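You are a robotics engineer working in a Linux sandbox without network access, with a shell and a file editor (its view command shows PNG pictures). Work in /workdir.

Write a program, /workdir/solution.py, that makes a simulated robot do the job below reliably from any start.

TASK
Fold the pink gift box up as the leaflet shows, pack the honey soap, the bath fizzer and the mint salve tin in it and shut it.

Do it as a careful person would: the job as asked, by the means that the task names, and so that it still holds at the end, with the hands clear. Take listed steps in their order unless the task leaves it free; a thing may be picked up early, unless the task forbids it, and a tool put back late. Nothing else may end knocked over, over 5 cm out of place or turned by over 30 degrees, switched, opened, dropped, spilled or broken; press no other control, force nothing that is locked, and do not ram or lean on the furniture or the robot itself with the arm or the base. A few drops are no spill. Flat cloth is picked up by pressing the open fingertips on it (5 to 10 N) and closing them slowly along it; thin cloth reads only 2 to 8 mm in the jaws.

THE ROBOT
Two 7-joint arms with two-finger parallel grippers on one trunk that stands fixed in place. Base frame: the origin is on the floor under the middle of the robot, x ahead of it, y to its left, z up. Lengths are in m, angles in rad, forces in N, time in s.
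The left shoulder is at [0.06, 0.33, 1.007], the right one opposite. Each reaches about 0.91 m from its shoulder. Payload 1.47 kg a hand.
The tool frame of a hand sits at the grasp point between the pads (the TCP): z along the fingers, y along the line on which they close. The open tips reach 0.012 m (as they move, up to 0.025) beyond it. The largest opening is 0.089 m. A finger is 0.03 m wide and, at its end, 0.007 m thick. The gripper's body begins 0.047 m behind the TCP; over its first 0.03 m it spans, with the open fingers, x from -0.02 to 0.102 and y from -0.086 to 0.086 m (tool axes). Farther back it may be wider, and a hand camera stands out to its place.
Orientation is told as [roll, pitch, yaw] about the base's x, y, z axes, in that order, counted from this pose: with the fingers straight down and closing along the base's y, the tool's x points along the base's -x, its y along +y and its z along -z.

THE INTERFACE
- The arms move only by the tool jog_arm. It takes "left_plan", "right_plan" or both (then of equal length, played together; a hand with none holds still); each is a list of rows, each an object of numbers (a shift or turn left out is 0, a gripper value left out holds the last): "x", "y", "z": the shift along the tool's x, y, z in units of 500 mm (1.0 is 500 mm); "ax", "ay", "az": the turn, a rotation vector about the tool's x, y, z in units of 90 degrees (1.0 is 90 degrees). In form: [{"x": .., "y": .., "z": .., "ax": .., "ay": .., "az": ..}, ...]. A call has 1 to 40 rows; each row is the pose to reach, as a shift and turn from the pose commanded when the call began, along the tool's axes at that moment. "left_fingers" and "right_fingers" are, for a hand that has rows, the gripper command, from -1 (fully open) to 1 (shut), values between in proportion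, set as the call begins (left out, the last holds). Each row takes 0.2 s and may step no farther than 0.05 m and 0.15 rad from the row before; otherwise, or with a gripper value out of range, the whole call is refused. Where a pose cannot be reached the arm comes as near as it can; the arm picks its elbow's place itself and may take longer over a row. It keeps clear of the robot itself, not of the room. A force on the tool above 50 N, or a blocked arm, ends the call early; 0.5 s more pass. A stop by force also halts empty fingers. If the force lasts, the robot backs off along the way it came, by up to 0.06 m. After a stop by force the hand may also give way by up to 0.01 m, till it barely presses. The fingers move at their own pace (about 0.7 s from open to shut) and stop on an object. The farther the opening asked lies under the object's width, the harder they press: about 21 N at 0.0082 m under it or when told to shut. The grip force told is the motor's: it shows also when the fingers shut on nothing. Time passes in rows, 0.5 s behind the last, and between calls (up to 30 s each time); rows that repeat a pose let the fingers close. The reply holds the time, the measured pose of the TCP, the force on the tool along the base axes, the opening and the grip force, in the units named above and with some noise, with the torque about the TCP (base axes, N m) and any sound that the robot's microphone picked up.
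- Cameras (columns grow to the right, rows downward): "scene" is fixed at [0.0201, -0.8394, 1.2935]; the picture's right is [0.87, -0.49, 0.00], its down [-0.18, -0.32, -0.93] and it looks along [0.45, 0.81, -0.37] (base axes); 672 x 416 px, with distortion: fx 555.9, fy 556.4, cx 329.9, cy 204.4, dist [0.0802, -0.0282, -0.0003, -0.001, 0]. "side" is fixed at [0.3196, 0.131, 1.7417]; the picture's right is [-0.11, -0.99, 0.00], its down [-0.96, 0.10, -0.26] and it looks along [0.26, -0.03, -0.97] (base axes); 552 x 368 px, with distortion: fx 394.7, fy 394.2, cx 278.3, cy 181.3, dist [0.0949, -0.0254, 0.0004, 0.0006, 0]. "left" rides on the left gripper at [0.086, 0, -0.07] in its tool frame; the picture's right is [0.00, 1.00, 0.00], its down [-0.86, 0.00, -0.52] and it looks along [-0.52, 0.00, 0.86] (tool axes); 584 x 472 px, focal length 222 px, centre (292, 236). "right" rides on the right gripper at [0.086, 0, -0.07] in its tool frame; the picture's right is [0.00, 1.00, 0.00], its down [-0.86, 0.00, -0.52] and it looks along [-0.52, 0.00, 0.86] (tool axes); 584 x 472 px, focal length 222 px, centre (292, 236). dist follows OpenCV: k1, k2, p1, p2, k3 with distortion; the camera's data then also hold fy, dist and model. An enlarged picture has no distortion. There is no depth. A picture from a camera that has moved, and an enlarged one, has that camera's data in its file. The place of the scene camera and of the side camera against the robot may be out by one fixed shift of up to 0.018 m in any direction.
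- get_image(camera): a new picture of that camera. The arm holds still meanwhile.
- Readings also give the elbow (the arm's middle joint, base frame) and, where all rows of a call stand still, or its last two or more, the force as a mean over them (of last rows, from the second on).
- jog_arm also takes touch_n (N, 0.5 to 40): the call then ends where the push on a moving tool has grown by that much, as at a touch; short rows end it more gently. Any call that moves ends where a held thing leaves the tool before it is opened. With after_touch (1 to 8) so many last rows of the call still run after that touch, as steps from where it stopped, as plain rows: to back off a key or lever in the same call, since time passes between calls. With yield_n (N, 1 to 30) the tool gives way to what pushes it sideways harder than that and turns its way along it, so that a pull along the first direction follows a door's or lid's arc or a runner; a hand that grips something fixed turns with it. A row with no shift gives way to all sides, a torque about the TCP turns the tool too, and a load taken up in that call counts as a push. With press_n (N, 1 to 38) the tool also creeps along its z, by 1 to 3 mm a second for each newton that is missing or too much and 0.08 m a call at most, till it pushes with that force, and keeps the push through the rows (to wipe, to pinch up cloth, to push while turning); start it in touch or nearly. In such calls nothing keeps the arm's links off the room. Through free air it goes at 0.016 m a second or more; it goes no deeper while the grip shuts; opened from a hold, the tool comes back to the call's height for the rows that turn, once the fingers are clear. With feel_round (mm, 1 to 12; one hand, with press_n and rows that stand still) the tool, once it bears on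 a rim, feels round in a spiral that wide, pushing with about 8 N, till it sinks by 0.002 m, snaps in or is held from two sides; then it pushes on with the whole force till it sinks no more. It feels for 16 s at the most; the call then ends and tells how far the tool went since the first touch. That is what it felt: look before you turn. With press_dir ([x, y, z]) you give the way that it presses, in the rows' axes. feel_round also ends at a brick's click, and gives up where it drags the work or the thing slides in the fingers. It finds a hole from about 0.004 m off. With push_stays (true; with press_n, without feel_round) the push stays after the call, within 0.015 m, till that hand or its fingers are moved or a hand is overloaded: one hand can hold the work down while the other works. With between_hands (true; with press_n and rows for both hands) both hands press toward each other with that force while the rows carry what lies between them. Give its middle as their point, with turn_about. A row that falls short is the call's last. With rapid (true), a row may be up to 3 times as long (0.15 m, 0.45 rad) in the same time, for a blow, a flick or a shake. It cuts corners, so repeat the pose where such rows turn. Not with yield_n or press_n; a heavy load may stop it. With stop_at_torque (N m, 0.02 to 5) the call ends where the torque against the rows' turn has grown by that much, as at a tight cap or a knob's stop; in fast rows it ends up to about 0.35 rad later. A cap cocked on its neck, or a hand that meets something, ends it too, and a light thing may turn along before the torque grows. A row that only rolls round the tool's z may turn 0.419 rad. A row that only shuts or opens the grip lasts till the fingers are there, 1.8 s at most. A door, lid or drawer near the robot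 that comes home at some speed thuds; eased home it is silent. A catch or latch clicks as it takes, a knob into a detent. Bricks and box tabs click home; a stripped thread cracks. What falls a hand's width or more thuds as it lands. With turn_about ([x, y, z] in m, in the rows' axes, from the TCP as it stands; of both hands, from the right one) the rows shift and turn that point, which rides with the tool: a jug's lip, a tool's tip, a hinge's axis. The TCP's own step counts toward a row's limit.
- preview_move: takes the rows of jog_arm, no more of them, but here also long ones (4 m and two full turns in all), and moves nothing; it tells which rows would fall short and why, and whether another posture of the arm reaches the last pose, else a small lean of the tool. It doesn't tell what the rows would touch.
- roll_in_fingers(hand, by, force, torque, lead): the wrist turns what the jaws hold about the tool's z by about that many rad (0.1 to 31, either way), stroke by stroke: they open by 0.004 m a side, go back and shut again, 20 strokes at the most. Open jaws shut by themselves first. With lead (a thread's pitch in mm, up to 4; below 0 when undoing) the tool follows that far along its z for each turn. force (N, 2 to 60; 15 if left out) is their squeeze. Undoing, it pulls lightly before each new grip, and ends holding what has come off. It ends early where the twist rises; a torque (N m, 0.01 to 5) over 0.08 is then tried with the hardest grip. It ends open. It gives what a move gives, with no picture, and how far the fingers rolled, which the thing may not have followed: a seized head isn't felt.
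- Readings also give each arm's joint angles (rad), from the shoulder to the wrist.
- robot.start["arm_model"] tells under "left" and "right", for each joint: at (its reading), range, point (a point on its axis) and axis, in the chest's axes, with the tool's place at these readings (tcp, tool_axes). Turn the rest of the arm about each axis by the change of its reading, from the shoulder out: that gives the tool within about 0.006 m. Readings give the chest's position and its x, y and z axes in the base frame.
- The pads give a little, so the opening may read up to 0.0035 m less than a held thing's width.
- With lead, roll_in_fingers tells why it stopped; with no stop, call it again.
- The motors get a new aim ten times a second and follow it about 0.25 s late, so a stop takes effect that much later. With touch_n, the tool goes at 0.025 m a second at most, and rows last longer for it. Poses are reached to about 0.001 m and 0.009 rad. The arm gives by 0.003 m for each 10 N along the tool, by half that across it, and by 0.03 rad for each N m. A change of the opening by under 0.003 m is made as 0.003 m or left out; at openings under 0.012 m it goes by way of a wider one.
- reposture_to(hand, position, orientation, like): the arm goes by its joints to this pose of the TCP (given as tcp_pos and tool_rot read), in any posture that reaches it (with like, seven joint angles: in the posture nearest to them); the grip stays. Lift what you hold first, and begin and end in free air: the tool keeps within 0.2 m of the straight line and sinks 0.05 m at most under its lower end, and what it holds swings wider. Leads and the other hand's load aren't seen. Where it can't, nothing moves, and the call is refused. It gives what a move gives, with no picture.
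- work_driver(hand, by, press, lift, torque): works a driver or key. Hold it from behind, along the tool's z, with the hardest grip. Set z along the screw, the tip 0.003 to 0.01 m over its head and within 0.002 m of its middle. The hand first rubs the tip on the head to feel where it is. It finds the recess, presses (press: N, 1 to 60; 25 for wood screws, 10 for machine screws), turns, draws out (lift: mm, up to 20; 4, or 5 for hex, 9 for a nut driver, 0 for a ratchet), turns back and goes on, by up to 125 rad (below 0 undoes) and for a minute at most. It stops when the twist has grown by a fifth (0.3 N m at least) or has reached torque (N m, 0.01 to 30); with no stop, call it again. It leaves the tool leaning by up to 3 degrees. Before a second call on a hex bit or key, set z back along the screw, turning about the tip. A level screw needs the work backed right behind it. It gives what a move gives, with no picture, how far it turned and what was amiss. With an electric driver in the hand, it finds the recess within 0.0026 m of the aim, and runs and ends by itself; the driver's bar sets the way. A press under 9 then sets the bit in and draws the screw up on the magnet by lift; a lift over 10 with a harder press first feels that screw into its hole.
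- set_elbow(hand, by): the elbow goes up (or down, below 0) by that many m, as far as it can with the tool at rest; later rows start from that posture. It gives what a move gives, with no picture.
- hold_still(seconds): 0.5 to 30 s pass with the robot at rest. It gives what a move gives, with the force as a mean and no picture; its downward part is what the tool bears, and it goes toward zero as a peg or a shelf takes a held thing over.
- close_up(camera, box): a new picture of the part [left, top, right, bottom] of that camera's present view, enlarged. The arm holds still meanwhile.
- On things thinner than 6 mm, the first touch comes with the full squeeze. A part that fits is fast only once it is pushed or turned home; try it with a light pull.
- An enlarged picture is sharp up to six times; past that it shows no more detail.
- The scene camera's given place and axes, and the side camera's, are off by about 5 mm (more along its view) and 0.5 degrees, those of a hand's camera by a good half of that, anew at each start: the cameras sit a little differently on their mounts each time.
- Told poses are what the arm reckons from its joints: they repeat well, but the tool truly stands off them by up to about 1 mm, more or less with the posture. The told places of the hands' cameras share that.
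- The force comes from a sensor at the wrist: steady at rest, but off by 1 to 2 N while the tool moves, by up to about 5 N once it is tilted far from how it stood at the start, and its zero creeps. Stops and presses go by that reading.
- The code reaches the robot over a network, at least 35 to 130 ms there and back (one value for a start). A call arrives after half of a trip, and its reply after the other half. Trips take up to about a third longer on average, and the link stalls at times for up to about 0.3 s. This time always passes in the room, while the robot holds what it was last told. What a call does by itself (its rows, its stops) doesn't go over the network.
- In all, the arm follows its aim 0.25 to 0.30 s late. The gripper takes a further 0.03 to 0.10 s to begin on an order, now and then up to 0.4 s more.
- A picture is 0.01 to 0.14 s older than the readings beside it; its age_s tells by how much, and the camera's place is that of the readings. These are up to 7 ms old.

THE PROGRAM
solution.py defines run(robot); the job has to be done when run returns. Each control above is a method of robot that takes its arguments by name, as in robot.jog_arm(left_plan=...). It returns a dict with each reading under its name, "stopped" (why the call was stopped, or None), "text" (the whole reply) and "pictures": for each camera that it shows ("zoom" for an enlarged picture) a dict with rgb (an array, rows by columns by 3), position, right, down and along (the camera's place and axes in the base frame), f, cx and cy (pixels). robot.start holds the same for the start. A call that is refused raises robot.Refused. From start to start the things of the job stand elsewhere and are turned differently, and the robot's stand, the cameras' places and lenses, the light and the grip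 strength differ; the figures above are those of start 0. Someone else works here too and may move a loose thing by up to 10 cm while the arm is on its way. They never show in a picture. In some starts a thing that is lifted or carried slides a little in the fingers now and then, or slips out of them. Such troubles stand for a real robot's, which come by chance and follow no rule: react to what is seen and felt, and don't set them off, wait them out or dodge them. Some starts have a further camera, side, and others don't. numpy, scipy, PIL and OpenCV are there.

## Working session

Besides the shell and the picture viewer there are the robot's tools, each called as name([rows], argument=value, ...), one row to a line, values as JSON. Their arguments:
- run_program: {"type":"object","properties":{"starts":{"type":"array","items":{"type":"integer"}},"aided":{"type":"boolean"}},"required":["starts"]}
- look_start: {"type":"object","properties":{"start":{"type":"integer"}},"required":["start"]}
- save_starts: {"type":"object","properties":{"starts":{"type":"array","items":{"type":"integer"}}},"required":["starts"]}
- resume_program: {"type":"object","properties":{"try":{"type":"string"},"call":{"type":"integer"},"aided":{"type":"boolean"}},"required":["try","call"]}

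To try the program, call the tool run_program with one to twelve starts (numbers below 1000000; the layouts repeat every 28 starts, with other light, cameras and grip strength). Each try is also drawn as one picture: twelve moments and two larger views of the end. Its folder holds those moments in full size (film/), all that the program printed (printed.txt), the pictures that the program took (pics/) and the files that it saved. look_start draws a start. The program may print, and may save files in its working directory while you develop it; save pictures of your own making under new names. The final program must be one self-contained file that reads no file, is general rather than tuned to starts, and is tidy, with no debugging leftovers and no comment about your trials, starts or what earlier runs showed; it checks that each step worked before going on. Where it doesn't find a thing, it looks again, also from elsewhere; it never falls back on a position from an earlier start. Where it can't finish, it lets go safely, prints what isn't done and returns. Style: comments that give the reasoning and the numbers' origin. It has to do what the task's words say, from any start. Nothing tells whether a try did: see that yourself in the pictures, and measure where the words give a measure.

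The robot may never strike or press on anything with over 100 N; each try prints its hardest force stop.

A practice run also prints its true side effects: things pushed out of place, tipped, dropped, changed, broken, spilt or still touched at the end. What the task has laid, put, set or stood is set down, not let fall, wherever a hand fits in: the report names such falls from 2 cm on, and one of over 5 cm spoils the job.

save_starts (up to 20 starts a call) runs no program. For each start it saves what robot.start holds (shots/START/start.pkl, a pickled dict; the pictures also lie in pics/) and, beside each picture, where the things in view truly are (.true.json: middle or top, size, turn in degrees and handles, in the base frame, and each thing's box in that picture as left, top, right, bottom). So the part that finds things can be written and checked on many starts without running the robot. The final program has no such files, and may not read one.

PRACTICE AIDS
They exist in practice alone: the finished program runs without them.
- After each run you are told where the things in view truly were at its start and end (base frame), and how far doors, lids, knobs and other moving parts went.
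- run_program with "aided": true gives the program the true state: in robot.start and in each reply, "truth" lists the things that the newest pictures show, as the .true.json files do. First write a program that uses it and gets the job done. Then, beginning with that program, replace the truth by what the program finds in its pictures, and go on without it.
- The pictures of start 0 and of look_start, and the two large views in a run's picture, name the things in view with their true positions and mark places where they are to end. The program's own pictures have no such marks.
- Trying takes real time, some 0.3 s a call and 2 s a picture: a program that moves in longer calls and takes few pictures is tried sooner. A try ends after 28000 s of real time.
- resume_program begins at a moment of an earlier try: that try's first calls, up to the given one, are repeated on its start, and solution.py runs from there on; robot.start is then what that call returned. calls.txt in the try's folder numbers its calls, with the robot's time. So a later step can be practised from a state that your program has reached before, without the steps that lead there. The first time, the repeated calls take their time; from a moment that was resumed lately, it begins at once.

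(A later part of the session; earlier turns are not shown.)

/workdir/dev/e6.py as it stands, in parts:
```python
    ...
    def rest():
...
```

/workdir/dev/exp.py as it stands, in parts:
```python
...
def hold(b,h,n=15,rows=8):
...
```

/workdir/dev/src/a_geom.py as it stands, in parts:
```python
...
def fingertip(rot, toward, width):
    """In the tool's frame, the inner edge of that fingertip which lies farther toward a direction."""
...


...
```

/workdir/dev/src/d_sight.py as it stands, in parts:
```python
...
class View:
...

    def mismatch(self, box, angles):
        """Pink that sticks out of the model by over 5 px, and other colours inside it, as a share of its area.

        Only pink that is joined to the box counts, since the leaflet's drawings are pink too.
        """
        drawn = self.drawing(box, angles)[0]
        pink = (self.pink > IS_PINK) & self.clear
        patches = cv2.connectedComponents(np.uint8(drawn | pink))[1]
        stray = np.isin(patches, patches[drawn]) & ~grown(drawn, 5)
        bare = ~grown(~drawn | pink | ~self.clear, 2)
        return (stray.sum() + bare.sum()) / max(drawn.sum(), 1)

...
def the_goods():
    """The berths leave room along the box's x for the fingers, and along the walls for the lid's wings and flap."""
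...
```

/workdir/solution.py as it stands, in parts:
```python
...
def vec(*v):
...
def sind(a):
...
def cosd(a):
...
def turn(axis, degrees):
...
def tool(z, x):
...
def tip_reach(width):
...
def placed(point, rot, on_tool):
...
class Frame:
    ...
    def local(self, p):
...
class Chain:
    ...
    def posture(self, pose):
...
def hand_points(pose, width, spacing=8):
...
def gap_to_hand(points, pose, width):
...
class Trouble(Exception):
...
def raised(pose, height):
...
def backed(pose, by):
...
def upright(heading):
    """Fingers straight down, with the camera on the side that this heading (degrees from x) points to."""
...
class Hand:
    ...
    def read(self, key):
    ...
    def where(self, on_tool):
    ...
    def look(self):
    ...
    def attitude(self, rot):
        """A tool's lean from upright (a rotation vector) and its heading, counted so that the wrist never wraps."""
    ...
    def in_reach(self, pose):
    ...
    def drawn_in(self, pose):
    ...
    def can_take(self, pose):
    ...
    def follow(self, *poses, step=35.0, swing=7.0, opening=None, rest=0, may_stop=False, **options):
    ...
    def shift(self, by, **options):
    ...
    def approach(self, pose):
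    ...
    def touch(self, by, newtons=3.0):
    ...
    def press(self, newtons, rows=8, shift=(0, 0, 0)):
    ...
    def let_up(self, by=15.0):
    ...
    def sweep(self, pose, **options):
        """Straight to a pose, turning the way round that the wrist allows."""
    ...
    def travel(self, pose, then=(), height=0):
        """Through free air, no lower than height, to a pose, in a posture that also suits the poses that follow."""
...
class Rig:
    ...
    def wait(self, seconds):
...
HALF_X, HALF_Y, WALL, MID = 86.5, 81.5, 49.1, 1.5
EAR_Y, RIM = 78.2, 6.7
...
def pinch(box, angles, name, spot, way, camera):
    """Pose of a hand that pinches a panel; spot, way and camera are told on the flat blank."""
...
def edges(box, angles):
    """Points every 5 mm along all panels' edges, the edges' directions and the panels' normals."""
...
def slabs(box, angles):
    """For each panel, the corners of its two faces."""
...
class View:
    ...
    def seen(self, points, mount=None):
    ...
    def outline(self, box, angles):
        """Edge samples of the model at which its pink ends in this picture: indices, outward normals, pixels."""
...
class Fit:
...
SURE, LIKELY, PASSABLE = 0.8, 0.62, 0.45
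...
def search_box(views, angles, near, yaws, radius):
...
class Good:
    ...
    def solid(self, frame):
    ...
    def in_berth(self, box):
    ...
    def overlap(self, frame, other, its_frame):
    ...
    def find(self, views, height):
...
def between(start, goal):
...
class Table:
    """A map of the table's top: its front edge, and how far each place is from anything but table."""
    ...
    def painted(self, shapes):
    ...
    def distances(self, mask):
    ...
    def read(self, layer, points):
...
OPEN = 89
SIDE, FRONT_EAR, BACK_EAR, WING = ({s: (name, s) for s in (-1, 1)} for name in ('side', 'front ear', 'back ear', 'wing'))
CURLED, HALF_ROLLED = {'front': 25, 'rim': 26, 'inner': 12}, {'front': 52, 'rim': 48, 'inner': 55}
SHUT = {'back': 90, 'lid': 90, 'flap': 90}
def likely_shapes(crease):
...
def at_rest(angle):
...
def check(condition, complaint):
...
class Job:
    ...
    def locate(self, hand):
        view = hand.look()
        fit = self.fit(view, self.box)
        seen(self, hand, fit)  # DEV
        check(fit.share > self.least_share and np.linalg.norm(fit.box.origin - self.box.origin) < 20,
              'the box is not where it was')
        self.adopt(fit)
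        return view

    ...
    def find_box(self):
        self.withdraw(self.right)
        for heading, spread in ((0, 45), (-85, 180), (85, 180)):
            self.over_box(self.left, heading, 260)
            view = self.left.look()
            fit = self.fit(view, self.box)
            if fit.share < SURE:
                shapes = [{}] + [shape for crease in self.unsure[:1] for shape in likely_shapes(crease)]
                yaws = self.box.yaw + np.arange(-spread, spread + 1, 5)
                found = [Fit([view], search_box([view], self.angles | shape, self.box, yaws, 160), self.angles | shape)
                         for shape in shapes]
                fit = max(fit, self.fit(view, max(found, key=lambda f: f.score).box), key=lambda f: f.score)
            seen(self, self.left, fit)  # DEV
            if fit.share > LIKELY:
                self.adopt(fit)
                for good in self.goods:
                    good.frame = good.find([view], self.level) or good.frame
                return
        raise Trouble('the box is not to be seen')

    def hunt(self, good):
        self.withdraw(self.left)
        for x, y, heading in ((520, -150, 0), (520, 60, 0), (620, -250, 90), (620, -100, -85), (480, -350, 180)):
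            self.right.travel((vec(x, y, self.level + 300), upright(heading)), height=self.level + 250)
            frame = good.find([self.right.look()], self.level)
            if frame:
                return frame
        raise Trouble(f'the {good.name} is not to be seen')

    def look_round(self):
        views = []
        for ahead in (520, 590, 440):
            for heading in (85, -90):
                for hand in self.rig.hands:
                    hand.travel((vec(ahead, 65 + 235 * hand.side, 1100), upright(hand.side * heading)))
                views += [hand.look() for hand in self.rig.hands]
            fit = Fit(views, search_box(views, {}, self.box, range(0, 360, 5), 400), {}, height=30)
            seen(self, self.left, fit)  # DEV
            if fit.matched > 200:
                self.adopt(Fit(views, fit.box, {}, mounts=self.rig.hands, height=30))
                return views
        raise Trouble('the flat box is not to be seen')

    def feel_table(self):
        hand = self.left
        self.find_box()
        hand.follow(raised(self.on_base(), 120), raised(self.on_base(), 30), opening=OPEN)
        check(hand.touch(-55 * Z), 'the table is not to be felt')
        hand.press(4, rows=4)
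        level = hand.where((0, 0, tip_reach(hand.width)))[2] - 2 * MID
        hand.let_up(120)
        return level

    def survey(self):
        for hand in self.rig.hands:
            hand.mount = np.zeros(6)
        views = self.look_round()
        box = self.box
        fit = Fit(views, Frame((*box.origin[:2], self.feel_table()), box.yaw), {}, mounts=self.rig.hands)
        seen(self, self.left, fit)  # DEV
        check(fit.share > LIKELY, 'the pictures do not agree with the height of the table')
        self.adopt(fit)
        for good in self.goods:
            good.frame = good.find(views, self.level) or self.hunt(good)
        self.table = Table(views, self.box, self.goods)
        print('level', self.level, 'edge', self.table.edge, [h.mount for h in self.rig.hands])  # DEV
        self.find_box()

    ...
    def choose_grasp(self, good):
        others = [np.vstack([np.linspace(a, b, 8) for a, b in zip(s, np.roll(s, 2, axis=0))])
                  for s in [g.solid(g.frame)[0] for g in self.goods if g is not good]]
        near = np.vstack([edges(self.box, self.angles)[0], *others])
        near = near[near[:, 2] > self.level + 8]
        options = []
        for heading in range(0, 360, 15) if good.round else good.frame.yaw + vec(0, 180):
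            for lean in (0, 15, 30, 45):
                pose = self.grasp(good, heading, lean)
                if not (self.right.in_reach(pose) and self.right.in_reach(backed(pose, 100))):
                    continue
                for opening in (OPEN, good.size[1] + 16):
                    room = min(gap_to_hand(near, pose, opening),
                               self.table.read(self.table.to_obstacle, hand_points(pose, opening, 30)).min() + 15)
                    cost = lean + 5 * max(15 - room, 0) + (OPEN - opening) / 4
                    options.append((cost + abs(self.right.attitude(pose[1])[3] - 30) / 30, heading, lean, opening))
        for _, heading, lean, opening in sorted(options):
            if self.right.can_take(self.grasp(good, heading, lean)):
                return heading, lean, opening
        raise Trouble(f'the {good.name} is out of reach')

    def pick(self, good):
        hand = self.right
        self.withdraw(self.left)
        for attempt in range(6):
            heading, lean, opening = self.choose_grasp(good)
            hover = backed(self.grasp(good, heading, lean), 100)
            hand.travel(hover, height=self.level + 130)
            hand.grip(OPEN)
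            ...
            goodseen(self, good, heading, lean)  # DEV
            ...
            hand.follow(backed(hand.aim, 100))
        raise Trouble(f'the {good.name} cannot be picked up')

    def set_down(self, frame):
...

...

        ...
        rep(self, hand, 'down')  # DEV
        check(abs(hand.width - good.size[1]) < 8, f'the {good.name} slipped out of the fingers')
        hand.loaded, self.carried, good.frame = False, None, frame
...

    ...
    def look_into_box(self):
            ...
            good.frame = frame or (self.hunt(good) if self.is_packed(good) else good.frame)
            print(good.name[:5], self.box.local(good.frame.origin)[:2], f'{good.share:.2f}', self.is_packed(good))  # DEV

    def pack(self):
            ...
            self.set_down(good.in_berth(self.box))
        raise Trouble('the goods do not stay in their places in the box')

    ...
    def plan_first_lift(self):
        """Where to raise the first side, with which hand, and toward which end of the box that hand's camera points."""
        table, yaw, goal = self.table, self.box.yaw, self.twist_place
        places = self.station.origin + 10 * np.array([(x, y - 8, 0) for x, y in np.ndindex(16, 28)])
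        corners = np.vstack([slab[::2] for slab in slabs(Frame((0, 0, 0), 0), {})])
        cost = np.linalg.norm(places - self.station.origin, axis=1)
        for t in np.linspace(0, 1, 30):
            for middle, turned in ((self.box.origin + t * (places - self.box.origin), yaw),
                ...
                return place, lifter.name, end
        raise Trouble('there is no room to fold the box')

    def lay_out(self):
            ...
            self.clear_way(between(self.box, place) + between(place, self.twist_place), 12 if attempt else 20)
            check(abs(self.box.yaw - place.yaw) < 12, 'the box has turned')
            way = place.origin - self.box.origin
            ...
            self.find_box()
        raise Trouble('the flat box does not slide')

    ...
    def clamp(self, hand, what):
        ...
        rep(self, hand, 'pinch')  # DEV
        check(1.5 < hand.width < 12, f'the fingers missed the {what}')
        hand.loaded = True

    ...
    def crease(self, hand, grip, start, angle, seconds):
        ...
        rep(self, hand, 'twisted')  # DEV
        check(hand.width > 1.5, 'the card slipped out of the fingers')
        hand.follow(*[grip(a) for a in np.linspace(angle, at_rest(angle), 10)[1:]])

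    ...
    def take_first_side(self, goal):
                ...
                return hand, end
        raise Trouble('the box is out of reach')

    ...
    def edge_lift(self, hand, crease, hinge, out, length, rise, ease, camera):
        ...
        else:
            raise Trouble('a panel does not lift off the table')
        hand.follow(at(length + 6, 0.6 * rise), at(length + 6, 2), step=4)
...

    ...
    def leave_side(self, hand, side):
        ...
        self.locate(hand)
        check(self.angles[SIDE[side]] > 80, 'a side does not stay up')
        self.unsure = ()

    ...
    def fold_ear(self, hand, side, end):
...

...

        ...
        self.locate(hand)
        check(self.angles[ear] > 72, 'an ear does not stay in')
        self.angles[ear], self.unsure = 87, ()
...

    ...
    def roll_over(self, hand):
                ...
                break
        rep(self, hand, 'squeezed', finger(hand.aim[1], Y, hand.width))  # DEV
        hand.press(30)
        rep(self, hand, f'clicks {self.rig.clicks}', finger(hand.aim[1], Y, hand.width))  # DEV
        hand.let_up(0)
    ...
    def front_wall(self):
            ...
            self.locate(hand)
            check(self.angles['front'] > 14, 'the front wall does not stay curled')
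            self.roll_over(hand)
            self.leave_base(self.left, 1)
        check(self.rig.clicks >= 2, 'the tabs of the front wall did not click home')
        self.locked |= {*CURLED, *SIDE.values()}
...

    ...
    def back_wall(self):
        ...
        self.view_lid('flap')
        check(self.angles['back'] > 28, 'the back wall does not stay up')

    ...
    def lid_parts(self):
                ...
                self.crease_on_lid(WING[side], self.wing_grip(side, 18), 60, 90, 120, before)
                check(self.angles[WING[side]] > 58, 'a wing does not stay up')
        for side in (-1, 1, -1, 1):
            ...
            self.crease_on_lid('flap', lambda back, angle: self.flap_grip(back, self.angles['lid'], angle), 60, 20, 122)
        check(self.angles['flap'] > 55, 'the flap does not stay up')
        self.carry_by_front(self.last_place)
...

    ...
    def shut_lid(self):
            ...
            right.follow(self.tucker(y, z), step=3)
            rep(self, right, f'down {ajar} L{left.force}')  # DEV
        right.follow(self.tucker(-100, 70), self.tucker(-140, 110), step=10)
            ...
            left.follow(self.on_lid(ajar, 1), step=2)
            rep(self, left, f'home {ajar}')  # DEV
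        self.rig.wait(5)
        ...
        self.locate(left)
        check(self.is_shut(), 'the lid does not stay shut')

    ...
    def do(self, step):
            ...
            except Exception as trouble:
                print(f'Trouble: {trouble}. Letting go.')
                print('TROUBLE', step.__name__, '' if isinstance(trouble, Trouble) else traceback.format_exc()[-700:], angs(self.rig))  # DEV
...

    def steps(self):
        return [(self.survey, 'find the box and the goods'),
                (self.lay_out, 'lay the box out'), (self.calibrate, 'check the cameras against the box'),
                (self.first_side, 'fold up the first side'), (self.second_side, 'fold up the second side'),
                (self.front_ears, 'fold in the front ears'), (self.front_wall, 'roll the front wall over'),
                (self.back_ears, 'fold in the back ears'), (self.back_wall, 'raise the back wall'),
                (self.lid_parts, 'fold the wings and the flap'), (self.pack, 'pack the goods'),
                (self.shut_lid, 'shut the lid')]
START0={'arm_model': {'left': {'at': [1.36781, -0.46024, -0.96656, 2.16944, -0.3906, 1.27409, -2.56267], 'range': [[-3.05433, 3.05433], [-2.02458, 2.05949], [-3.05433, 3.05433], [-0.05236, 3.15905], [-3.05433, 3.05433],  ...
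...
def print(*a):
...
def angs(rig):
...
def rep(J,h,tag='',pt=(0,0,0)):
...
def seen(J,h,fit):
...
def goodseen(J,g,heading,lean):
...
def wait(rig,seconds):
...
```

```bash
cd /workdir && cat dev/src/dev_util.py && cat dev/sum.py && ls runs | tail -5
```

```text
import pickle, os, sys, traceback
np.set_printoptions(precision=1, suppress=True, linewidth=200)
SHORT={'right side':'RS','left side':'LS','right front ear':'RFE','left front ear':'LFE','right back ear':'RBE','left back ear':'LBE','front wall':'FW','wall top':'WT','inner wall':'IW','back wall':'BW','lid':'LID','lid flap':'FL','right lid wing':'RW','left lid wing':'LW'}
MINE={('side',1):'RS',('side',-1):'LS',('front ear',1):'RFE',('front ear',-1):'LFE',('back ear',1):'RBE',('back ear',-1):'LBE','front':'FW','rim':'WT','inner':'IW','back':'BW','lid':'LID','flap':'FL',('wing',1):'RW',('wing',-1):'LW'}
LOG=[]
_print=print
def print(*a):
    LOG.append(' '.join(str(x) for x in a))
def truth(rig):
    return {t['name'].replace('pink gift box ',''):t for t in rig.state.get('truth',[])}
def true_frame(rig):
    T=truth(rig); t=T['pink gift box']; c=1000*np.array(t['centre']); c[2]=740
    yaw=t['yaw']
    if 'left side' in T and 'right side' in T and 'back wall' in T and 'front wall' in T:
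        a=np.array(T['right side']['pivot'])-T['left side']['pivot']; b=np.array(T['back wall']['pivot'])-T['front wall']['pivot']
        yaw=np.degrees(np.arctan2(a[1]-b[0],a[0]+b[1]))
    return Frame(c,yaw)
SEEN={}
def angs(rig):
    T=truth(rig); ch=[n for n in SHORT if n in T and abs(T[n]['now']-SEEN.get(n,0))>0.9]
    for n in ch: SEEN[n]=T[n]['now']
    s=' '.join(f"{SHORT[n]}={T[n]['now']:.0f}" for n in ch)
    if 'pink gift box' in T:
        t=T['pink gift box']; b=f" box={','.join(str(int(round(1000*x))) for x in t['centre'])},{t['yaw']:.0f},{t['tilt']}"
        if b!=SEEN.get('box'): s+=b; SEEN['box']=b
    return s
def ints(v,d=0): return ','.join(f'{x:.{d}f}' for x in v)
def rep(J,h,tag='',pt=(0,0,0)):
    F=J.box; st=h.rig.state
    print(f'{h.rig.ncall}',tag,h.name[0],ints(F.local(h.where(pt))),'F'+ints(F.rot.T@h.force),f'w{h.width:.1f}',angs(h.rig),(st['stopped'] or '')[:30])
def seen(J,h,fit):
    T=truth(J.rig); s=''
    if 'pink gift box' in T:
        t=true_frame(J.rig); s='err '+ints(np.r_[fit.box.origin-t.origin,(fit.box.yaw-t.yaw+180)%360-180][[0,1,3]],1)
        tr={SHORT[n]:T[n]['now'] for n in SHORT if n in T}
        s+=' '+' '.join(f"{MINE[n]}~{a:.0f}({tr[MINE[n]]:.0f})" for n,a in fit.angles.items() if MINE[n] in tr and abs(a-tr[MINE[n]])>2.5)
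    else: s=ints(np.r_[fit.box.origin[:2],fit.box.yaw],1)+' '+' '.join(f'{MINE[n]}~{a:.0f}' for n,a in fit.angles.items() if n not in J.locked)
    print(f'{J.rig.ncall} see{J.rig.nshot}',h.name[0],fit.matched,f'{fit.share:.2f}',s)
    pickle.dump((fit.box.origin,fit.box.yaw,fit.angles,h.mount,h.cast,J.box.origin,J.box.yaw,J.angles,J.locked),open(f'f{J.rig.nshot:03d}.pkl','wb'))
def goodseen(J,g,heading,lean):
    T=truth(J.rig); s=''
    if g.name in T: t=T[g.name]; s='err '+ints(np.r_[g.frame.origin[:2]-1000*np.array(t['centre'][:2]),0 if g.round else (g.frame.yaw-t['yaw']+90)%180-90])
    print(f'{J.rig.ncall} see{J.rig.nshot}',g.name[:5],ints(g.frame.origin[:2]),f'h{heading:.0f} l{lean} {g.share:.2f}',s)
def keep(rig,hand,view):
    st={k:v for k,v in rig.state.items() if k not in ('pictures',)}
    st.setdefault('arm_model',START0['arm_model'])
    rig.nshot=getattr(rig,'nshot',0)+1
    pickle.dump(('',hand.name,dict(rig.state['pictures'][hand.name]),st),open(f'v{rig.nshot:03d}.pkl','wb'))
def zoom(rig,P,cam='scene',size=150):
    if not hasattr(rig,'cams'): rig.cams={}
    c=rig.cams.get(cam)
    if c is None: c=rig.cams[cam]=rig.call('get_image',camera=cam)['pictures'][cam]
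    d=np.array(P)-1000*np.array(c['position']); z=d@c['along']; u=c['cx']+c['f']*(d@c['right'])/z; v=c['cy']+c['f']*(d@c['down'])/z; r=c['f']*size/z
    H,W=c['rgb'].shape[:2]
    return rig.call('close_up',camera=cam,box=[int(max(0,u-r)),int(max(0,v-r*.75)),int(min(W,u+r)),int(min(H,v+r*.75))])
def handgap(rig,a=None,wa=None):
    return round(float(gap_to_hand(hand_points(rig.left.pose,rig.left.width),rig.right.pose,rig.right.width)))
def save_job(J,name):
    d={k:v for k,v in J.__dict__.items() if k not in ('rig','left','right')}
    def flat(o):
        if isinstance(o,(Frame,Good,Table)): return ('OBJ',type(o).__name__,flat(o.__dict__))
        if isinstance(o,dict): return {k:flat(v) for k,v in o.items()}
        if isinstance(o,list): return [flat(v) for v in o]
        if isinstance(o,tuple) and o and isinstance(o[0],Frame): return [flat(v) for v in o]
        return o
    pickle.dump((flat(d),[(h.mount,h.cast,h.aim,h.loaded) for h in J.rig.hands],getattr(J.rig,'ncall',0)),open(f'job_{name}.pkl','wb'))
def load_job(J,blob):
    d,hs,n=pickle.loads(blob)
    def un(o):
        if isinstance(o,tuple) and len(o)==3 and isinstance(o[0],str) and o[0]=='OBJ':
            c=globals()[o[1]]; x=c.__new__(c); x.__dict__.update(un(o[2])); return x
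        if isinstance(o,dict): return {k:un(v) for k,v in o.items()}
        if isinstance(o,list): return [un(v) for v in o]
        return o
    J.__dict__.update(un(d)); J.rig.ncall=n
    for h,(m,c,a,l) in zip(J.rig.hands,hs): h.mount,h.cast,h.aim,h.loaded=m,c,a,l
def dump_log(tail=3):
    open('log.txt','w').write('\n'.join(LOG)+'\n')
    for l in [l for l in LOG if l.startswith(('TROUBLE','Traceback','NOT','DONE'))][-tail:]: _print(l[:200])
# sum.py RUN : anomalies and margins of all tries of a run
import sys,glob,re
for d in sorted(glob.glob(f'/workdir/runs/{sys.argv[1]}*')):
    L=open(d+'/log.txt').read().split('\n'); step=''; low=[]; big=[]; notes=[]
    for l in L:
        if l.startswith('=='): step=l.split()[1]
        m=re.match(r'\d+ see(\d+) [lr] (\d+) ([\d.]+) err ([-\d.]+),([-\d.]+),([-\d.]+)',l)
        if m:
            if float(m[3])<0.7 or int(m[2])<60: low.append(f'{step}:{m[1]}={m[2]}/{m[3]}')
            if step not in('survey','feel_table','lay_out') and (max(abs(float(m[4])),abs(float(m[5])))>3.5 or abs(float(m[6]))>1.2): big.append(f'{step}:{m[1]}={m[4]},{m[5]},{m[6]}')
        if re.search('SLIPPED|REFUSED|Trouble|Traceback',l): notes.append(step+':'+re.sub(r'the commanded.*|Trouble: ','',l)[:90])
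    print(d.split('_')[-1],[l[:38] for l in L if l.startswith('plan')][-1:],'LOW',*low,'BIG',*big); [print('    ',n) for n in notes[:8]]
055_start27
056_start31
057_start31
058_start31
059_start31
```

```bash
cd /workdir && cat > dev/src/f_job.py <<'EOF'


# ---------------------------------------------------------------------------------------------------------------------
# Knowing where things are
# ---------------------------------------------------------------------------------------------------------------------

class Bench:
    """What is known of the box, the goods and the table, and the looks that keep it up to date.

    box is the box's frame and angles are those of its creases. locked holds the creases that are done with, and
    unsure those being worked on, which may be far from their last known angle if the work is broken off.
    """

    def __init__(self, robot):
        self.rig = Rig(robot)
        self.left, self.right = self.rig.hands
        self.goods, self.table = the_goods(), None
        # This is only the middle of the search: ahead of the robot, at the height of a usual table.
        self.box, self.angles = Frame((600, 150, 740), 0), {}
        self.locked, self.unsure = set(), ()
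        self.least_share = LIKELY

    @property
    def level(self):
        return self.box.origin[2]

    @property
    def station(self):
        """Where both arms reach round the box, with its front wall toward the right hand and its lid to the left."""
        return Frame((515, 100, self.level), 0)

    @property
    def twist_place(self):
        """The near side is twisted 50 mm farther left, where the left arm can lean far enough away from the trunk."""
        return Frame((515, 150, self.level), 0)

    @property
    def last_place(self):
        """At the station the box may overhang the table. It is packed and left where all of its base is borne."""
        return Frame((max(515, self.table.edge + 90), 100, self.level), 0)

    def box_is_at(self, place, degrees=5):
        return np.linalg.norm(self.box.origin - place.origin) < 20 and abs(self.box.yaw - place.yaw) < degrees

    def withdraw(self, *hands):
        """Hands wait high up on their own side, out of the other's way and out of its camera's view."""
        for hand in hands:
            home = vec(430, 40 + 390 * hand.side, self.level + 260), upright(0)
            if np.linalg.norm(hand.aim[0] - home[0]) > 1:
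                hand.travel(home, height=self.level + 200)

    def work_on(self, *creases):
        self.unsure = creases
        self.angles = {name: 0 for crease in creases for name in likely_shapes(crease)[0]} | self.angles

    def fit(self, view, box):
        """Fit the box to a view. Creases that are being worked on may be 8 degrees off; the others only creep by 2.

        Their other likely shapes are tried as well. A panel seen edge-on against pink shows nothing either way, so
        such a shape wins only if it explains more of the picture, not by just missing less.
        """
        shapes = [shape for crease in self.unsure for shape in likely_shapes(crease)]
        unsure = {name for shape in shapes for name in shape}
        loose = {name: 8 if name in unsure else 2 for name in self.angles if name not in self.locked}
        best = Fit([view], box, self.angles, loose)
        for shape in shapes:
            fit = Fit([view], box, self.angles | {name: best.angles[name] for name in unsure} | shape, loose)
            if fit.score > best.score + 6 and fit.matched > best.matched + 3:
                best = fit
        return best

    def adopt(self, fit):
        """The yaw is counted from -100, so a box that lies the wrong way round is turned the way the wrists allow."""
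        self.box, self.angles = Frame(fit.box.origin, (fit.box.yaw + 100) % 360 - 100), fit.angles

    def locate(self, hand):
        """Look at the box from where the hand stands. A shift by over 20 mm is more than a Fit can be trusted with."""
        view = hand.look()
        fit = self.fit(view, self.box)
        seen(self, hand, fit)  # DEV
        check(fit.share > self.least_share and np.linalg.norm(fit.box.origin - self.box.origin) < 20,
              'the box is not where it was')
        self.adopt(fit)
        return view

    def over_box(self, hand, heading=0, height=180):
        """Bring a camera over the box, or, where that lies well beyond the station, as near to it as is easy."""
        point = self.box.origin + height * Z
        inward = hand.chain.points[0] - point
        point += inward * (1, 1, 0) * min(self.station.origin[0] + 60 - point[0], 0) / inward[0]
        hand.travel(hand.drawn_in((point, upright(heading))), height=self.level + 180)

    def find_box(self):
        """Look for the box from above, and from two other sides if need be; note where the goods are as well.

        The search covers the 100 mm by which someone may move it, and what a slip may add to that.
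        """
        self.withdraw(self.right)
        for heading, spread in ((0, 45), (-85, 180), (85, 180)):
            self.over_box(self.left, heading, 260)
            view = self.left.look()
            fit = self.fit(view, self.box)
            if fit.share < SURE:
                shapes = [{}] + [shape for crease in self.unsure[:1] for shape in likely_shapes(crease)]
                yaws = self.box.yaw + np.arange(-spread, spread + 1, 5)
                found = [Fit([view], search_box([view], self.angles | shape, self.box, yaws, 160), self.angles | shape)
                         for shape in shapes]
                fit = max(fit, self.fit(view, max(found, key=lambda f: f.score).box), key=lambda f: f.score)
            seen(self, self.left, fit)  # DEV
            if fit.share > LIKELY:
                self.adopt(fit)
                for good in self.goods:
                    good.frame = good.find([view], self.level) or good.frame
                return
        raise Trouble('the box is not to be seen')

    def hunt(self, good):
        """Look for a missing good from five places, which between them show all that the right hand can reach."""
        self.withdraw(self.left)
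        for x, y, heading in ((520, -150, 0), (520, 60, 0), (620, -250, 90), (620, -100, -85), (480, -350, 180)):
            self.right.travel((vec(x, y, self.level + 300), upright(heading)), height=self.level + 250)
            frame = good.find([self.right.look()], self.level)
            if frame:
                return frame
        raise Trouble(f'the {good.name} is not to be seen')

    def look_round(self):
        """Both cameras look left and right from high up; then from farther out and nearer in, till the blank shows.

        A view of the whole blank matches about 200 samples of its outline.
        """
        views = []
        for ahead in (520, 590, 440):
            for heading in (85, -90):
                for hand in self.rig.hands:
                    hand.travel((vec(ahead, 65 + 235 * hand.side, 1100), upright(hand.side * heading)))
                views += [hand.look() for hand in self.rig.hands]
            fit = Fit(views, search_box(views, {}, self.box, range(0, 360, 5), 400), {}, height=30)
            seen(self, self.left, fit)  # DEV
            if fit.matched > 200:
                self.adopt(Fit(views, fit.box, {}, mounts=self.rig.hands, height=30))
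                return views
        raise Trouble('the flat box is not to be seen')

    def on_base(self):
        """The open fingertips on the middle of the flat base."""
        return placed(self.box.point((0, 0, 2 * MID)), upright(0), (0, 0, tip_reach(OPEN)))

    def feel_table(self):
        """Pictures can't tell the table's height from a camera's offset along its view; a touch on the blank can."""
        hand = self.left
        self.find_box()
        hand.follow(raised(self.on_base(), 120), raised(self.on_base(), 30), opening=OPEN)
        check(hand.touch(-55 * Z), 'the table is not to be felt')
        hand.press(4, rows=4)
        level = hand.where((0, 0, tip_reach(hand.width)))[2] - 2 * MID
        hand.let_up(120)
        return level

    def survey(self):
        """Find the blank, the table's height, the goods and the free part of the table."""
        for hand in self.rig.hands:
            hand.mount = np.zeros(6)
        views = self.look_round()
        box = self.box
        fit = Fit(views, Frame((*box.origin[:2], self.feel_table()), box.yaw), {}, mounts=self.rig.hands)
        seen(self, self.left, fit)  # DEV
        check(fit.share > LIKELY, 'the pictures do not agree with the height of the table')
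        self.adopt(fit)
        for good in self.goods:
            good.frame = good.find(views, self.level) or self.hunt(good)
        self.table = Table(views, self.box, self.goods)
        print('level', self.level, 'edge', self.table.edge, [h.mount for h in self.rig.hands])  # DEV
        self.find_box()

    def calibrate(self):
        """The flat blank is a target of known size. Three close views of it tell how each camera sits on its hand."""
        for hand in self.rig.hands:
            views = []
            for heading in (-85, 0, 85):
                self.over_box(hand, heading * hand.side)
                views.append(hand.look())
            before = hand.mount
            fit = Fit(views, self.box, {}, mounts=[hand])
            seen(self, hand, fit)  # DEV
            print('mount', hand.mount)  # DEV
            if fit.share < SURE:
                hand.mount = before
                raise Trouble('the box is not where it was')
            self.adopt(fit)
            self.withdraw(hand)


# ---------------------------------------------------------------------------------------------------------------------
# Handling the goods and the card
# ---------------------------------------------------------------------------------------------------------------------

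class Handling(Bench):
    """The moves that the steps have in common.

    carried is the good in the right hand, and to_work a layer of the table's map: the distance from the room that
    the folding needs. Where card is handled, side is the sign of the box's x, and end that of its y.
    """

    def __init__(self, robot):
        super().__init__(robot)
        self.carried = self.to_work = None

    def grasp(self, good, heading, lean, frame=None):
        """Across the good's width, with the tips 7 mm above the table; a leaning hand counts from its lower corner."""
        return placed((frame or good.frame).origin + 7 * Z, upright(heading) @ turn(Y, lean),
                      (-min(lean / 3, 10), 0, tip_reach(good.size[1])))

    def choose_grasp(self, good):
        """The heading, lean and opening to take a good with.

        Best is an upright, fully open hand with 15 mm of room round it and its wrist in mid range (heading 30).
        It leans only to reach far out or to keep clear of something.
        """
        others = [np.vstack([np.linspace(a, b, 8) for a, b in zip(s, np.roll(s, 2, axis=0))])
                  for s in [g.solid(g.frame)[0] for g in self.goods if g is not good]]
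        near = np.vstack([edges(self.box, self.angles)[0], *others])
        near = near[near[:, 2] > self.level + 8]
        options = []
        for heading in range(0, 360, 15) if good.round else good.frame.yaw + vec(0, 180):
            for lean in (0, 15, 30, 45):
                pose = self.grasp(good, heading, lean)
                if not (self.right.in_reach(pose) and self.right.in_reach(backed(pose, 100))):
                    continue
                for opening in (OPEN, good.size[1] + 16):
                    room = min(gap_to_hand(near, pose, opening),
                               self.table.read(self.table.to_obstacle, hand_points(pose, opening, 30)).min() + 15)
                    cost = lean + 5 * max(15 - room, 0) + (OPEN - opening) / 4
                    options.append((cost + abs(self.right.attitude(pose[1])[3] - 30) / 30, heading, lean, opening))
        for _, heading, lean, opening in sorted(options):
            if self.right.can_take(self.grasp(good, heading, lean)):
                return heading, lean, opening
        raise Trouble(f'the {good.name} is out of reach')

    def pick(self, good):
        """Grip a good, after a last look from 100 mm away. If it has moved meanwhile, the grasp is chosen anew."""
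        hand = self.right
        self.withdraw(self.left)
        for _ in range(6):
            heading, lean, opening = self.choose_grasp(good)
            hover = backed(self.grasp(good, heading, lean), 100)
            hand.travel(hover, height=self.level + 130)
            hand.grip(OPEN)
            expected, good.frame = good.frame, good.find([hand.look()], self.level) or self.hunt(good)
            goodseen(self, good, heading, lean)  # DEV
            turned = (good.frame.yaw - expected.yaw + 90) % 180 - 90 if not good.round else 0
            hunted = hand.aim[0][2] > hover[0][2] + 5
            if np.linalg.norm(good.frame.origin - expected.origin) > 15 or abs(turned) > 15 or hunted:
                continue
            good.hold = heading + turned, lean
            pose = self.grasp(good, *good.hold)
            hand.follow(backed(pose, 60), opening=opening, rest=1)
            if hand.follow(pose, step=5, touch_n=8, may_stop=True):
                hand.grip(0)
                rep(self, hand, 'grasp')  # DEV
                if abs(hand.width - good.size[1]) < 6:  # the pads give by up to 3.5 mm
                    hand.loaded, self.carried = True, good
                    return
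                hand.grip(opening)
            hand.follow(backed(hand.aim, 100))
        raise Trouble(f'the {good.name} cannot be picked up')

    def set_down(self, frame):
        """Carry the good that is held to a frame, and let go only once it stands there.

        It is carried low: 8 mm over the other goods (20 mm high), and 13 mm over card only where that is in the way.
        """
        hand, good = self.right, self.carried

        def over(point, height):
            return self.grasp(good, frame.yaw, good.hold[1], Frame((*point[:2], height), 0))

        card, way = edges(self.box, self.angles)[0], np.linspace(hand.aim[0], frame.origin, 40)
        near = np.linalg.norm(card[:, :2] - way[:, None, :2], axis=2) < good.radius + 35
        low = self.level + 28
        heights = np.maximum((near * card[:, 2]).max(axis=1) + 13, low)
        free = np.argmax(np.r_[heights > low, True])
        if free:
            hand.follow((vec(*hand.aim[0][:2], over(way[0], low)[0][2]), hand.aim[1]), step=12)
            hand.sweep(over(way[free - 1], low), step=25)
        if free < len(way):
            above = over(frame.origin, heights.max())
            hand.follow((vec(*hand.aim[0][:2], above[0][2]), hand.aim[1]), step=20)
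            hand.sweep(above, step=25)
        rep(self, hand, 'above')  # DEV
        pose = over(frame.origin, frame.origin[2])
        hand.follow(raised(pose, 16), step=5, touch_n=6)
        hand.touch(-22 * Z, 2.5)
        rep(self, hand, 'down')  # DEV
        check(abs(hand.width - good.size[1]) < 8, f'the {good.name} slipped out of the fingers')
        hand.loaded, self.carried, good.frame = False, None, frame
        hand.grip(good.size[1] + 10)  # no wider, or the fingers would push its neighbours
        hand.follow(backed(hand.aim, 30), backed(hand.aim, 100), step=15)

    def put_aside(self):
        """Set the good that is held on the nearest free spot.

        That has 30 mm of room round it for the fingers, and lies 410 to 670 mm from the shoulder, where an upright
        hand can take the good up again.
        """
        table, good = self.table, self.carried
        room = np.minimum(self.to_work, table.to_rim - 10)
        for other in self.goods:
            if other is not good:
                room = np.minimum(room, table.distances(table.painted(other.solid(other.frame))) - 15)
        reach = np.linalg.norm(table.grid[..., :2] - self.right.chain.points[0][:2], axis=2)
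        cost = (np.linalg.norm(table.grid - good.frame.origin, axis=2) + 30 * np.maximum(good.radius + 30 - room, 0)
                + 30 * np.maximum(abs(reach - 540) - 130, 0))
        spot = table.grid[np.unravel_index(cost.argmin(), cost.shape)]
        self.set_down(Frame((*spot[:2], self.level), 45))

    def clear_way(self, frames, margin):
        """Move goods from where the blank will pass, and from where the right hand will work on the front wall."""
        table = self.table
        frames = frames + between(self.station, self.last_place)
        front = self.station.point([(x, y, 0) for x in (-45, 45) for y in (-225, 0)])
        self.to_work = table.distances(table.painted([front, *[s for f in frames for s in slabs(f, {})]]))
        in_the_way = [good for good in self.goods if table.read(self.to_work, good.solid(good.frame)[0]).min() < margin]
        for good in in_the_way:
            self.pick(good)
            self.put_aside()
        if in_the_way:
            self.find_box()

    def holding(self, end, offset, box=None):
        """An open hand 10 mm above the box, offset toward one end.

        It leans 33 degrees that way, which keeps its body clear of the other hand. On a box that lies askew it is
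        turned up to 25 degrees toward the robot's own y, to stay within the arm's reach.
        """
        box = box or self.box
        askew = (box.yaw + 90) % 180 - 90
        leaning = tool(vec(0, -end * sind(33), -cosd(33)), end * Y)
        rot = turn(Z, np.clip(np.clip(askew, -15, 25) - askew, -25, 25)) @ leaning
        return box.pose((0, end * offset, 13), rot, (0, 0, tip_reach(OPEN)))

    def hold_base(self, hand, end, newtons, offset=40, brace=(0, 0, 0)):
        """Hold the box down. Two tips wide apart keep it from turning as well.

        A leaning hand that presses also pulls sideways, which would use up the card's friction on the table. It is
        shifted (1.8 N for each mm) till only brace is left, a force against the other hand's coming push.
        """
        spot = self.holding(end, offset)
        hand.travel(raised(spot, 130), height=self.level + 150)
        hand.follow(raised(spot, 80), raised(spot, 55), opening=OPEN)
        hand.approach(spot)
        hand.press(newtons)
        for _ in range(4):
            sideways = hand.force * vec(1, 1, 0) + self.box.rot @ brace
            if np.linalg.norm(sideways) < 2.5:
                break
            hand.press(newtons, rows=3, shift=sideways / 1.8)
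        rep(self, hand, 'hold')  # DEV

    def leave_base(self, hand, end):
        """Out the way that the hand leans, since the other one may be right above it."""
        hand.let_up(15)
        p, rot = hand.aim
        hand.follow(*[(p + self.box.rot @ vec(0, end * y, z), rot) for y, z in ((60, 90), (140, 140))])

    def clamp(self, hand, what):
        """Shut the fingers on card. One layer reads about 3 mm, the double front wall about 10."""
        hand.grip(0)
        rep(self, hand, 'pinch')  # DEV
        check(1.5 < hand.width < 12, f'the fingers missed the {what}')
        hand.loaded = True

    def take(self, hand, grip, opening, what, then=()):
        """Pinch a standing panel. grip is a function, since a last look from 70 mm away corrects its pose."""
        hand.travel(backed(grip(), 70), [grip(), *then], height=self.level + 100)
        hand.grip(opening)
        self.locate(hand)
        hand.follow(backed(grip(), 70), backed(grip(), 40), step=15)
        hand.approach(grip())
        self.clamp(hand, what)

    def crease(self, hand, grip, start, angle, seconds):
        """Twist a pinched panel to an angle, let the crease yield, and ease it back to where it will rest."""
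        hand.follow(*[grip(a) for a in np.linspace(start, angle, 24)[1:]])
        self.rig.wait(seconds)
        rep(self, hand, 'twisted')  # DEV
        check(hand.width > 1.5, 'the card slipped out of the fingers')
        hand.follow(*[grip(a) for a in np.linspace(angle, at_rest(angle), 10)[1:]])

    def let_go(self, hand, away=75):
        hand.loaded = False
        hand.grip(24)
        hand.follow(backed(hand.aim, away))
        rep(self, hand, 'free')  # DEV

    def carry(self, hand, grip, goal):
        """Slide the box over the table by a pinched wall; grip gives the hand's pose for each frame on the way."""
        hand.follow(*[grip(frame) for frame in between(self.box, goal)[1:]], step=15)
        self.box = goal
        rep(self, hand, 'carried')  # DEV

    def side_grip(self, side, end, angle, box=None):
        """The tips stay 32 mm from the crease, so that they clear the base when the side is bent far over."""
        return pinch(box or self.box, {SIDE[side]: angle}, SIDE[side], (side * (HALF_X + 32), end * 20),
                     -side * X, end * Y)

    def take_side(self, hand, side, end):
        """Below 76 degrees the left wrist would pass its stretched posture. Wider fingers gather a lower side."""
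        angle = np.clip(self.angles[SIDE[side]] + 12, 76, 88)
        self.take(hand, lambda: self.side_grip(side, end, angle), 46 if angle > 76 else 62, 'side')
        hand.follow(self.side_grip(side, end, 88), step=8)

    def carry_by_side(self, hand, end, goal):
        self.carry(hand, lambda frame: self.side_grip(-1, end, 88, frame), goal)

    def take_first_side(self, goal):
        """Pinch the side that was raised first, with a hand that can carry it all the way to the goal."""
        for hand, end in ((self.left, 1), (self.left, -1), (self.right, -1), (self.right, 1)):
            if all(hand.can_take(self.side_grip(-1, end, 88, frame)) for frame in between(self.box, goal)[::6]):
                self.withdraw(*[other for other in self.rig.hands if other is not hand])
                self.take_side(hand, -1, end)
                return hand, end
        raise Trouble('the box is out of reach')

    def front_grip(self, box=None):
        """The finished front wall, 10 mm thick, pinched from above."""
        return (box or self.box).pose((0, -EAR_Y, 20), tool(-Z, X), (0, 0, tip_reach(10)))

    def carry_by_front(self, goal):
        if not self.right.loaded:
            self.withdraw(self.left)
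            self.take(self.right, self.front_grip, 30, 'front wall')
        self.carry(self.right, lambda frame: raised(self.front_grip(frame), 0.5), goal)

    def fetch(self, goal):
        """Bring the box to a place, unless it is there. While it has flat panels, goods may be in their way."""
        if 'front' not in self.locked:
            self.clear_way(between(self.box, goal), 3)
        if self.box_is_at(goal):
            return
        if 'front' in self.locked:
            hand = self.right
            self.carry_by_front(goal)
        else:
            hand, end = self.take_first_side(goal)
            self.carry_by_side(hand, end, goal)
        self.let_go(hand, 90)
        self.locate(hand)
        self.withdraw(hand)

    def edge_lift(self, hand, crease, hinge, out, length, rise, ease, camera):
        """Lift a flat panel's edge by one fingertip's friction, till it stays high enough to get a finger under it.

        The panel runs from hinge along out for length. Its edge is lifted by rise, about 45 degrees, where friction
        gives out; the tip then draws back to ease from the hinge and ends on the table beside the edge. The result is
        a function that gives the hand's pose for the tip's distance from the hinge and its height.
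        """
        newtons = 13  # with less the tip slips; with more the blank slides under the holding hand
        rot = tool(-out * sind(5) - Z * cosd(5), camera)  # this lean keeps the other tip off the card
        tip = fingertip(rot, out, 40)

        def at(reach, height):
            return self.box.pose(hinge + reach * out + height * Z, rot, tip)

        def push():
            return (hand.force - zero) @ self.box.rot @ out

        def height():
            return self.box.local(hand.where(tip))[2]

        for _ in range(4):
            hand.follow(at(length + 6, 90), opening=40, rest=1)
            self.locate(hand)
            if self.angles.get(crease, 0) > 11:  # the edge is 10 mm up already
                break
            self.work_on(crease)
            hand.follow(at(length + 6, 30))
            hand.approach(at(length + 6, 7))
            hand.follow(rest=3)
            zero = hand.force
            hand.touch(-11 * Z)
            # The tip stays pressed on the table, or it would ride over the edge. The arm gives 1 mm for about 1.8 N.
            reach, level = length - newtons / 2, height() - 0.5
            for _ in range(4):
                hand.follow(at(reach, level), step=3, rest=2)
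                if push() > newtons - 1:
                    break
                reach -= (newtons - push()) / 1.8
            rep(self, hand, 'in', tip)  # DEV
            # Along the edge's arc, keeping up the push. The card resists speed: over 2 degrees a row, the tip slips.
            while push() > 0.3 * newtons and height() < rise:
                level += 3.3
                slope = np.tan(np.arcsin((height() + MID) / length))
                reach -= 3.3 * slope + np.clip((newtons - push()) / 2.5, -1.5, 1.5)
                hand.follow(at(reach, level), step=1.2, rest=1)
            if push() > 0.3 * newtons:
                rep(self, hand, 'lifted', tip)  # DEV
                self.rig.wait(3)
                hand.follow(at(ease, rise + 0.3), step=4)
                break
            rep(self, hand, 'SLIPPED', tip)  # DEV
            hand.follow(at(length + 6, height() + 3), step=4)
        else:
            raise Trouble('a panel does not lift off the table')
        hand.follow(at(length + 6, 0.6 * rise), at(length + 6, 2), step=4)
        rep(self, hand, 'set')  # DEV
        return at

    def release(self, hand):
        """End a press before opening: the tips reach farther as they open, and would strike the table."""
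        hand.loaded = False
        with suppress(Trouble):
            hand.let_up(3)
        hand.follow(opening=min(hand.width + 22, OPEN), rest=3, may_stop=True)
        hand.follow(backed(hand.aim, 80), step=15, may_stop=True)

    def free_hands(self):
        """From any state: put a good that is still held back where it came from, let go of the card and withdraw."""
        good = self.carried
        if good and abs(self.right.width - good.size[1]) < 8:
            with suppress(Trouble):
                self.set_down(Frame(good.frame.origin, good.hold[0]))
        self.carried = None
        for hand in self.rig.hands:
            if hand.aim[0][2] < self.level + 255 or hand.loaded:
                with suppress(Trouble):
                    self.release(hand)
        for hand in self.rig.hands:
            with suppress(Trouble):
                self.withdraw(hand)


# ---------------------------------------------------------------------------------------------------------------------
# The job
# ---------------------------------------------------------------------------------------------------------------------

class Job(Handling):
    """The steps, in the leaflet's order. Each can be begun again from any state that it may have been broken off in.

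    Pairs of numbers are (y, z) in the box's frame. There the front wall stands from y = -83 to -73 and the back wall
    from 80 to 83, and both are about 52 high.
    """

    def __init__(self, robot):
        super().__init__(robot)
        self.plan = None

    def steps(self):
        return [(self.survey, 'find the box and the goods'),
                (self.lay_out, 'lay the box out'),
                (self.calibrate, 'check the cameras against the box'),
                (self.first_side, 'fold up the first side'),
                (self.second_side, 'fold up the second side'),
                (self.front_ears, 'fold in the front ears'),
                (self.front_wall, 'raise the front wall and roll it over'),
                (self.back_ears, 'fold in the back ears'),
                (self.back_wall, 'raise the back wall'),
                (self.lid_parts, 'fold the wings and the flap'),
                (self.pack, 'pack the soap, the fizzer and the tin'),
                (self.shut_lid, 'shut the lid')]

    def do(self, step):
        """Tells whether a step came off within six attempts. Whatever breaks one off, the hands end free and clear.

        From the third attempt on, a close look needs to confirm less, since the box has then been found from above
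        twice and it is more likely that the close view is poor.
        """
        for attempt in range(6):
            self.least_share = LIKELY if attempt < 2 else PASSABLE
            try:
                if attempt and self.table:
                    self.find_box()
                    self.withdraw(self.left)
                step()
                return True
            except Exception as trouble:
                print(f'Trouble: {trouble}. Letting go.')
                print('TROUBLE', step.__name__, '' if isinstance(trouble, Trouble) else traceback.format_exc()[-700:], angs(self.rig))  # DEV
                self.free_hands()
        return False

    # Laying out. Fingertips can drag the flat blank, but have too little lever to turn it. So it is dragged, as it
    # lies, to where one side can be raised, and is then turned by that side.

    def plan_first_lift(self):
        """Where to raise the first side, with which hand, and toward which end of the box that hand's camera points.

        Places on a 10 mm grid cost their distance from the station, and more wherever the blank would pass within
        20 mm of an obstacle. The right hand costs 40 mm more, since it has to hand the side over to the left one.
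        The lifting tip comes down 146 mm from the box's middle, and needs table under it.
        """
        table, yaw, goal = self.table, self.box.yaw, self.twist_place
        places = self.station.origin + 10 * np.array([(x, y - 8, 0) for x, y in np.ndindex(16, 28)])
        corners = np.vstack([slab[::2] for slab in slabs(Frame((0, 0, 0), 0), {})])
        cost = np.linalg.norm(places - self.station.origin, axis=1)
        for t in np.linspace(0, 1, 30):
            for middle, turned in ((self.box.origin + t * (places - self.box.origin), yaw),
                                   (places + t * (goal.origin - places), (1 - t) * yaw)):
                room = table.read(table.to_obstacle, middle[:, None] + corners @ turn(Z, turned).T)
                cost += np.maximum(20 - room.reshape(len(places), -1).min(axis=1), 0)
        for choice in np.r_[cost, cost + 40].argsort():
            place = Frame(places[choice % len(places)], yaw)
            lifter, holder = self.rig.hands[::1 if choice < len(places) else -1]
            end = lifter.side * (1 if cosd(yaw) > 0 else -1)
            if (place.point((-146, 20 * end, 0))[0] > table.edge + 16
                    and holder.can_take(raised(self.holding(-end, 40, place), 40))
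                    and all(lifter.can_take(self.side_grip(-1, end, a, place)) for a in (75, 90))):
                print('plan', place.origin, yaw, lifter.name, end)  # DEV
                return place, lifter.name, end
        raise Trouble('there is no room to fold the box')

    def lay_out(self):
        """Drag the blank to its planned place. The pads grip it with 8 N on them, and creep by about 3 % of the way."""
        hand = self.left
        self.plan = self.plan_first_lift()
        place = self.plan[0]
        for attempt in range(6):
            self.clear_way(between(self.box, place) + between(place, self.twist_place), 12 if attempt else 20)
            check(abs(self.box.yaw - place.yaw) < 12, 'the box has turned')
            way = place.origin - self.box.origin
            if np.linalg.norm(way) < 8:
                return
            hand.follow(raised(self.on_base(), 120), raised(self.on_base(), 25), opening=OPEN)
            hand.approach(raised(self.on_base(), 2))
            hand.press(8)
            hand.shift(1.03 * way, step=8, press_n=8)
            hand.let_up(20)
            self.box = Frame(self.box.origin + way, self.box.yaw)
            self.find_box()
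        raise Trouble('the flat box does not slide')

    # The sides. One that stands at over 48 degrees can be pinched as it is; a lower one has to be lifted first.

    def raise_side(self, lifter, holder, side, end):
        """Lift a side's edge, sweep the side upright from below, and pinch it.

        The holder presses with 34 N, near the most that the robot gives, against the 13 N of the lift.
        """
        lifter.travel(self.box.pose((side * 120, end * 120, 160), tool(-Z, end * Y)), height=self.level + 160)
        self.locate(lifter)
        self.hold_base(holder, -end, 34, brace=4 * side * X)
        at = self.edge_lift(lifter, SIDE[side], vec(side * HALF_X, end * 20, 0), side * X, 49.2, 33, 36, end * Y)
        # The pad bears on the edge, with the tip 10 to 20 mm below it.
        lifter.follow(*[at(46 * cosd(a) + MID * sind(a), 49.2 * sind(a) - 8.5 - a / 7) for a in range(15, 91, 3)],
                      step=4)
        lifter.follow(self.side_grip(side, end, 90), step=5, opening=14)
        self.clamp(lifter, 'side')
        self.leave_base(holder, -end)

    def crease_side(self, hand, side, end, angle=149):
        """Sides have to rest square, or their ears prop the front wall. Past 140 degrees the ears get bent back."""
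        self.crease(hand, lambda a: self.side_grip(side, end, a), 90, angle, 12)
        ears = -10 if angle > 140 else 0
        self.angles |= {SIDE[side]: at_rest(angle) - 2, FRONT_EAR[side]: ears, BACK_EAR[side]: ears}

    def leave_side(self, hand, side):
        self.let_go(hand, 90)
        self.locate(hand)
        check(self.angles[SIDE[side]] > 80, 'a side does not stay up')
        self.unsure = ()

    def first_side(self):
        if self.angles.get(SIDE[-1], 0) < 48:
            if not self.box_is_at(self.plan[0], 12):
                self.lay_out()
            _, lifter, end = self.plan
            hand, holder = self.rig.hands[::1 if lifter == 'left' else -1]
            self.withdraw(holder)
            self.raise_side(hand, holder, -1, end)
            self.withdraw(holder)
        else:
            self.clear_way(between(self.box, self.twist_place), 3)
            hand, end = self.take_first_side(self.twist_place)
        self.carry_by_side(hand, end, self.twist_place)
        if hand is self.right:  # it can twist only far enough for the side to stand while the hands change
            self.crease_side(hand, -1, end, 122)
            self.let_go(hand)
            hand, end = self.take_first_side(self.twist_place)
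            self.carry_by_side(hand, end, self.twist_place)
        self.crease_side(hand, -1, end)
        self.carry_by_side(hand, end, self.station)
        self.leave_side(hand, -1)

    def second_side(self):
        self.fetch(self.station)
        if self.angles.get(SIDE[1], 0) < 48:
            self.raise_side(self.left, self.right, 1, 1)
        else:
            self.take_side(self.left, 1, 1)
        self.crease_side(self.left, 1, 1)
        self.leave_side(self.left, 1)

    # The ears and the front wall.

    def fold_ear(self, hand, side, end):
        """Pinch an ear from above and twist it in; a push would only bend the side.

        It has to rest nearly square (87 degrees, from 146), or the wall that comes up against it lifts it. An ear that
        has been worked on may stand at any angle, so it is gathered with wide fingers from the middle of its swing.
        """
        ear = (BACK_EAR if end > 0 else FRONT_EAR)[side]
        if ear in self.locked:
            return
        start, opening = (40, 80) if ear in self.unsure else (-10, 36)

        def grip(angle=start):
            return pinch(self.box, {SIDE[side]: 88.5, ear: angle}, ear, (side * (HALF_X + 21), end * (EAR_Y + 36)),
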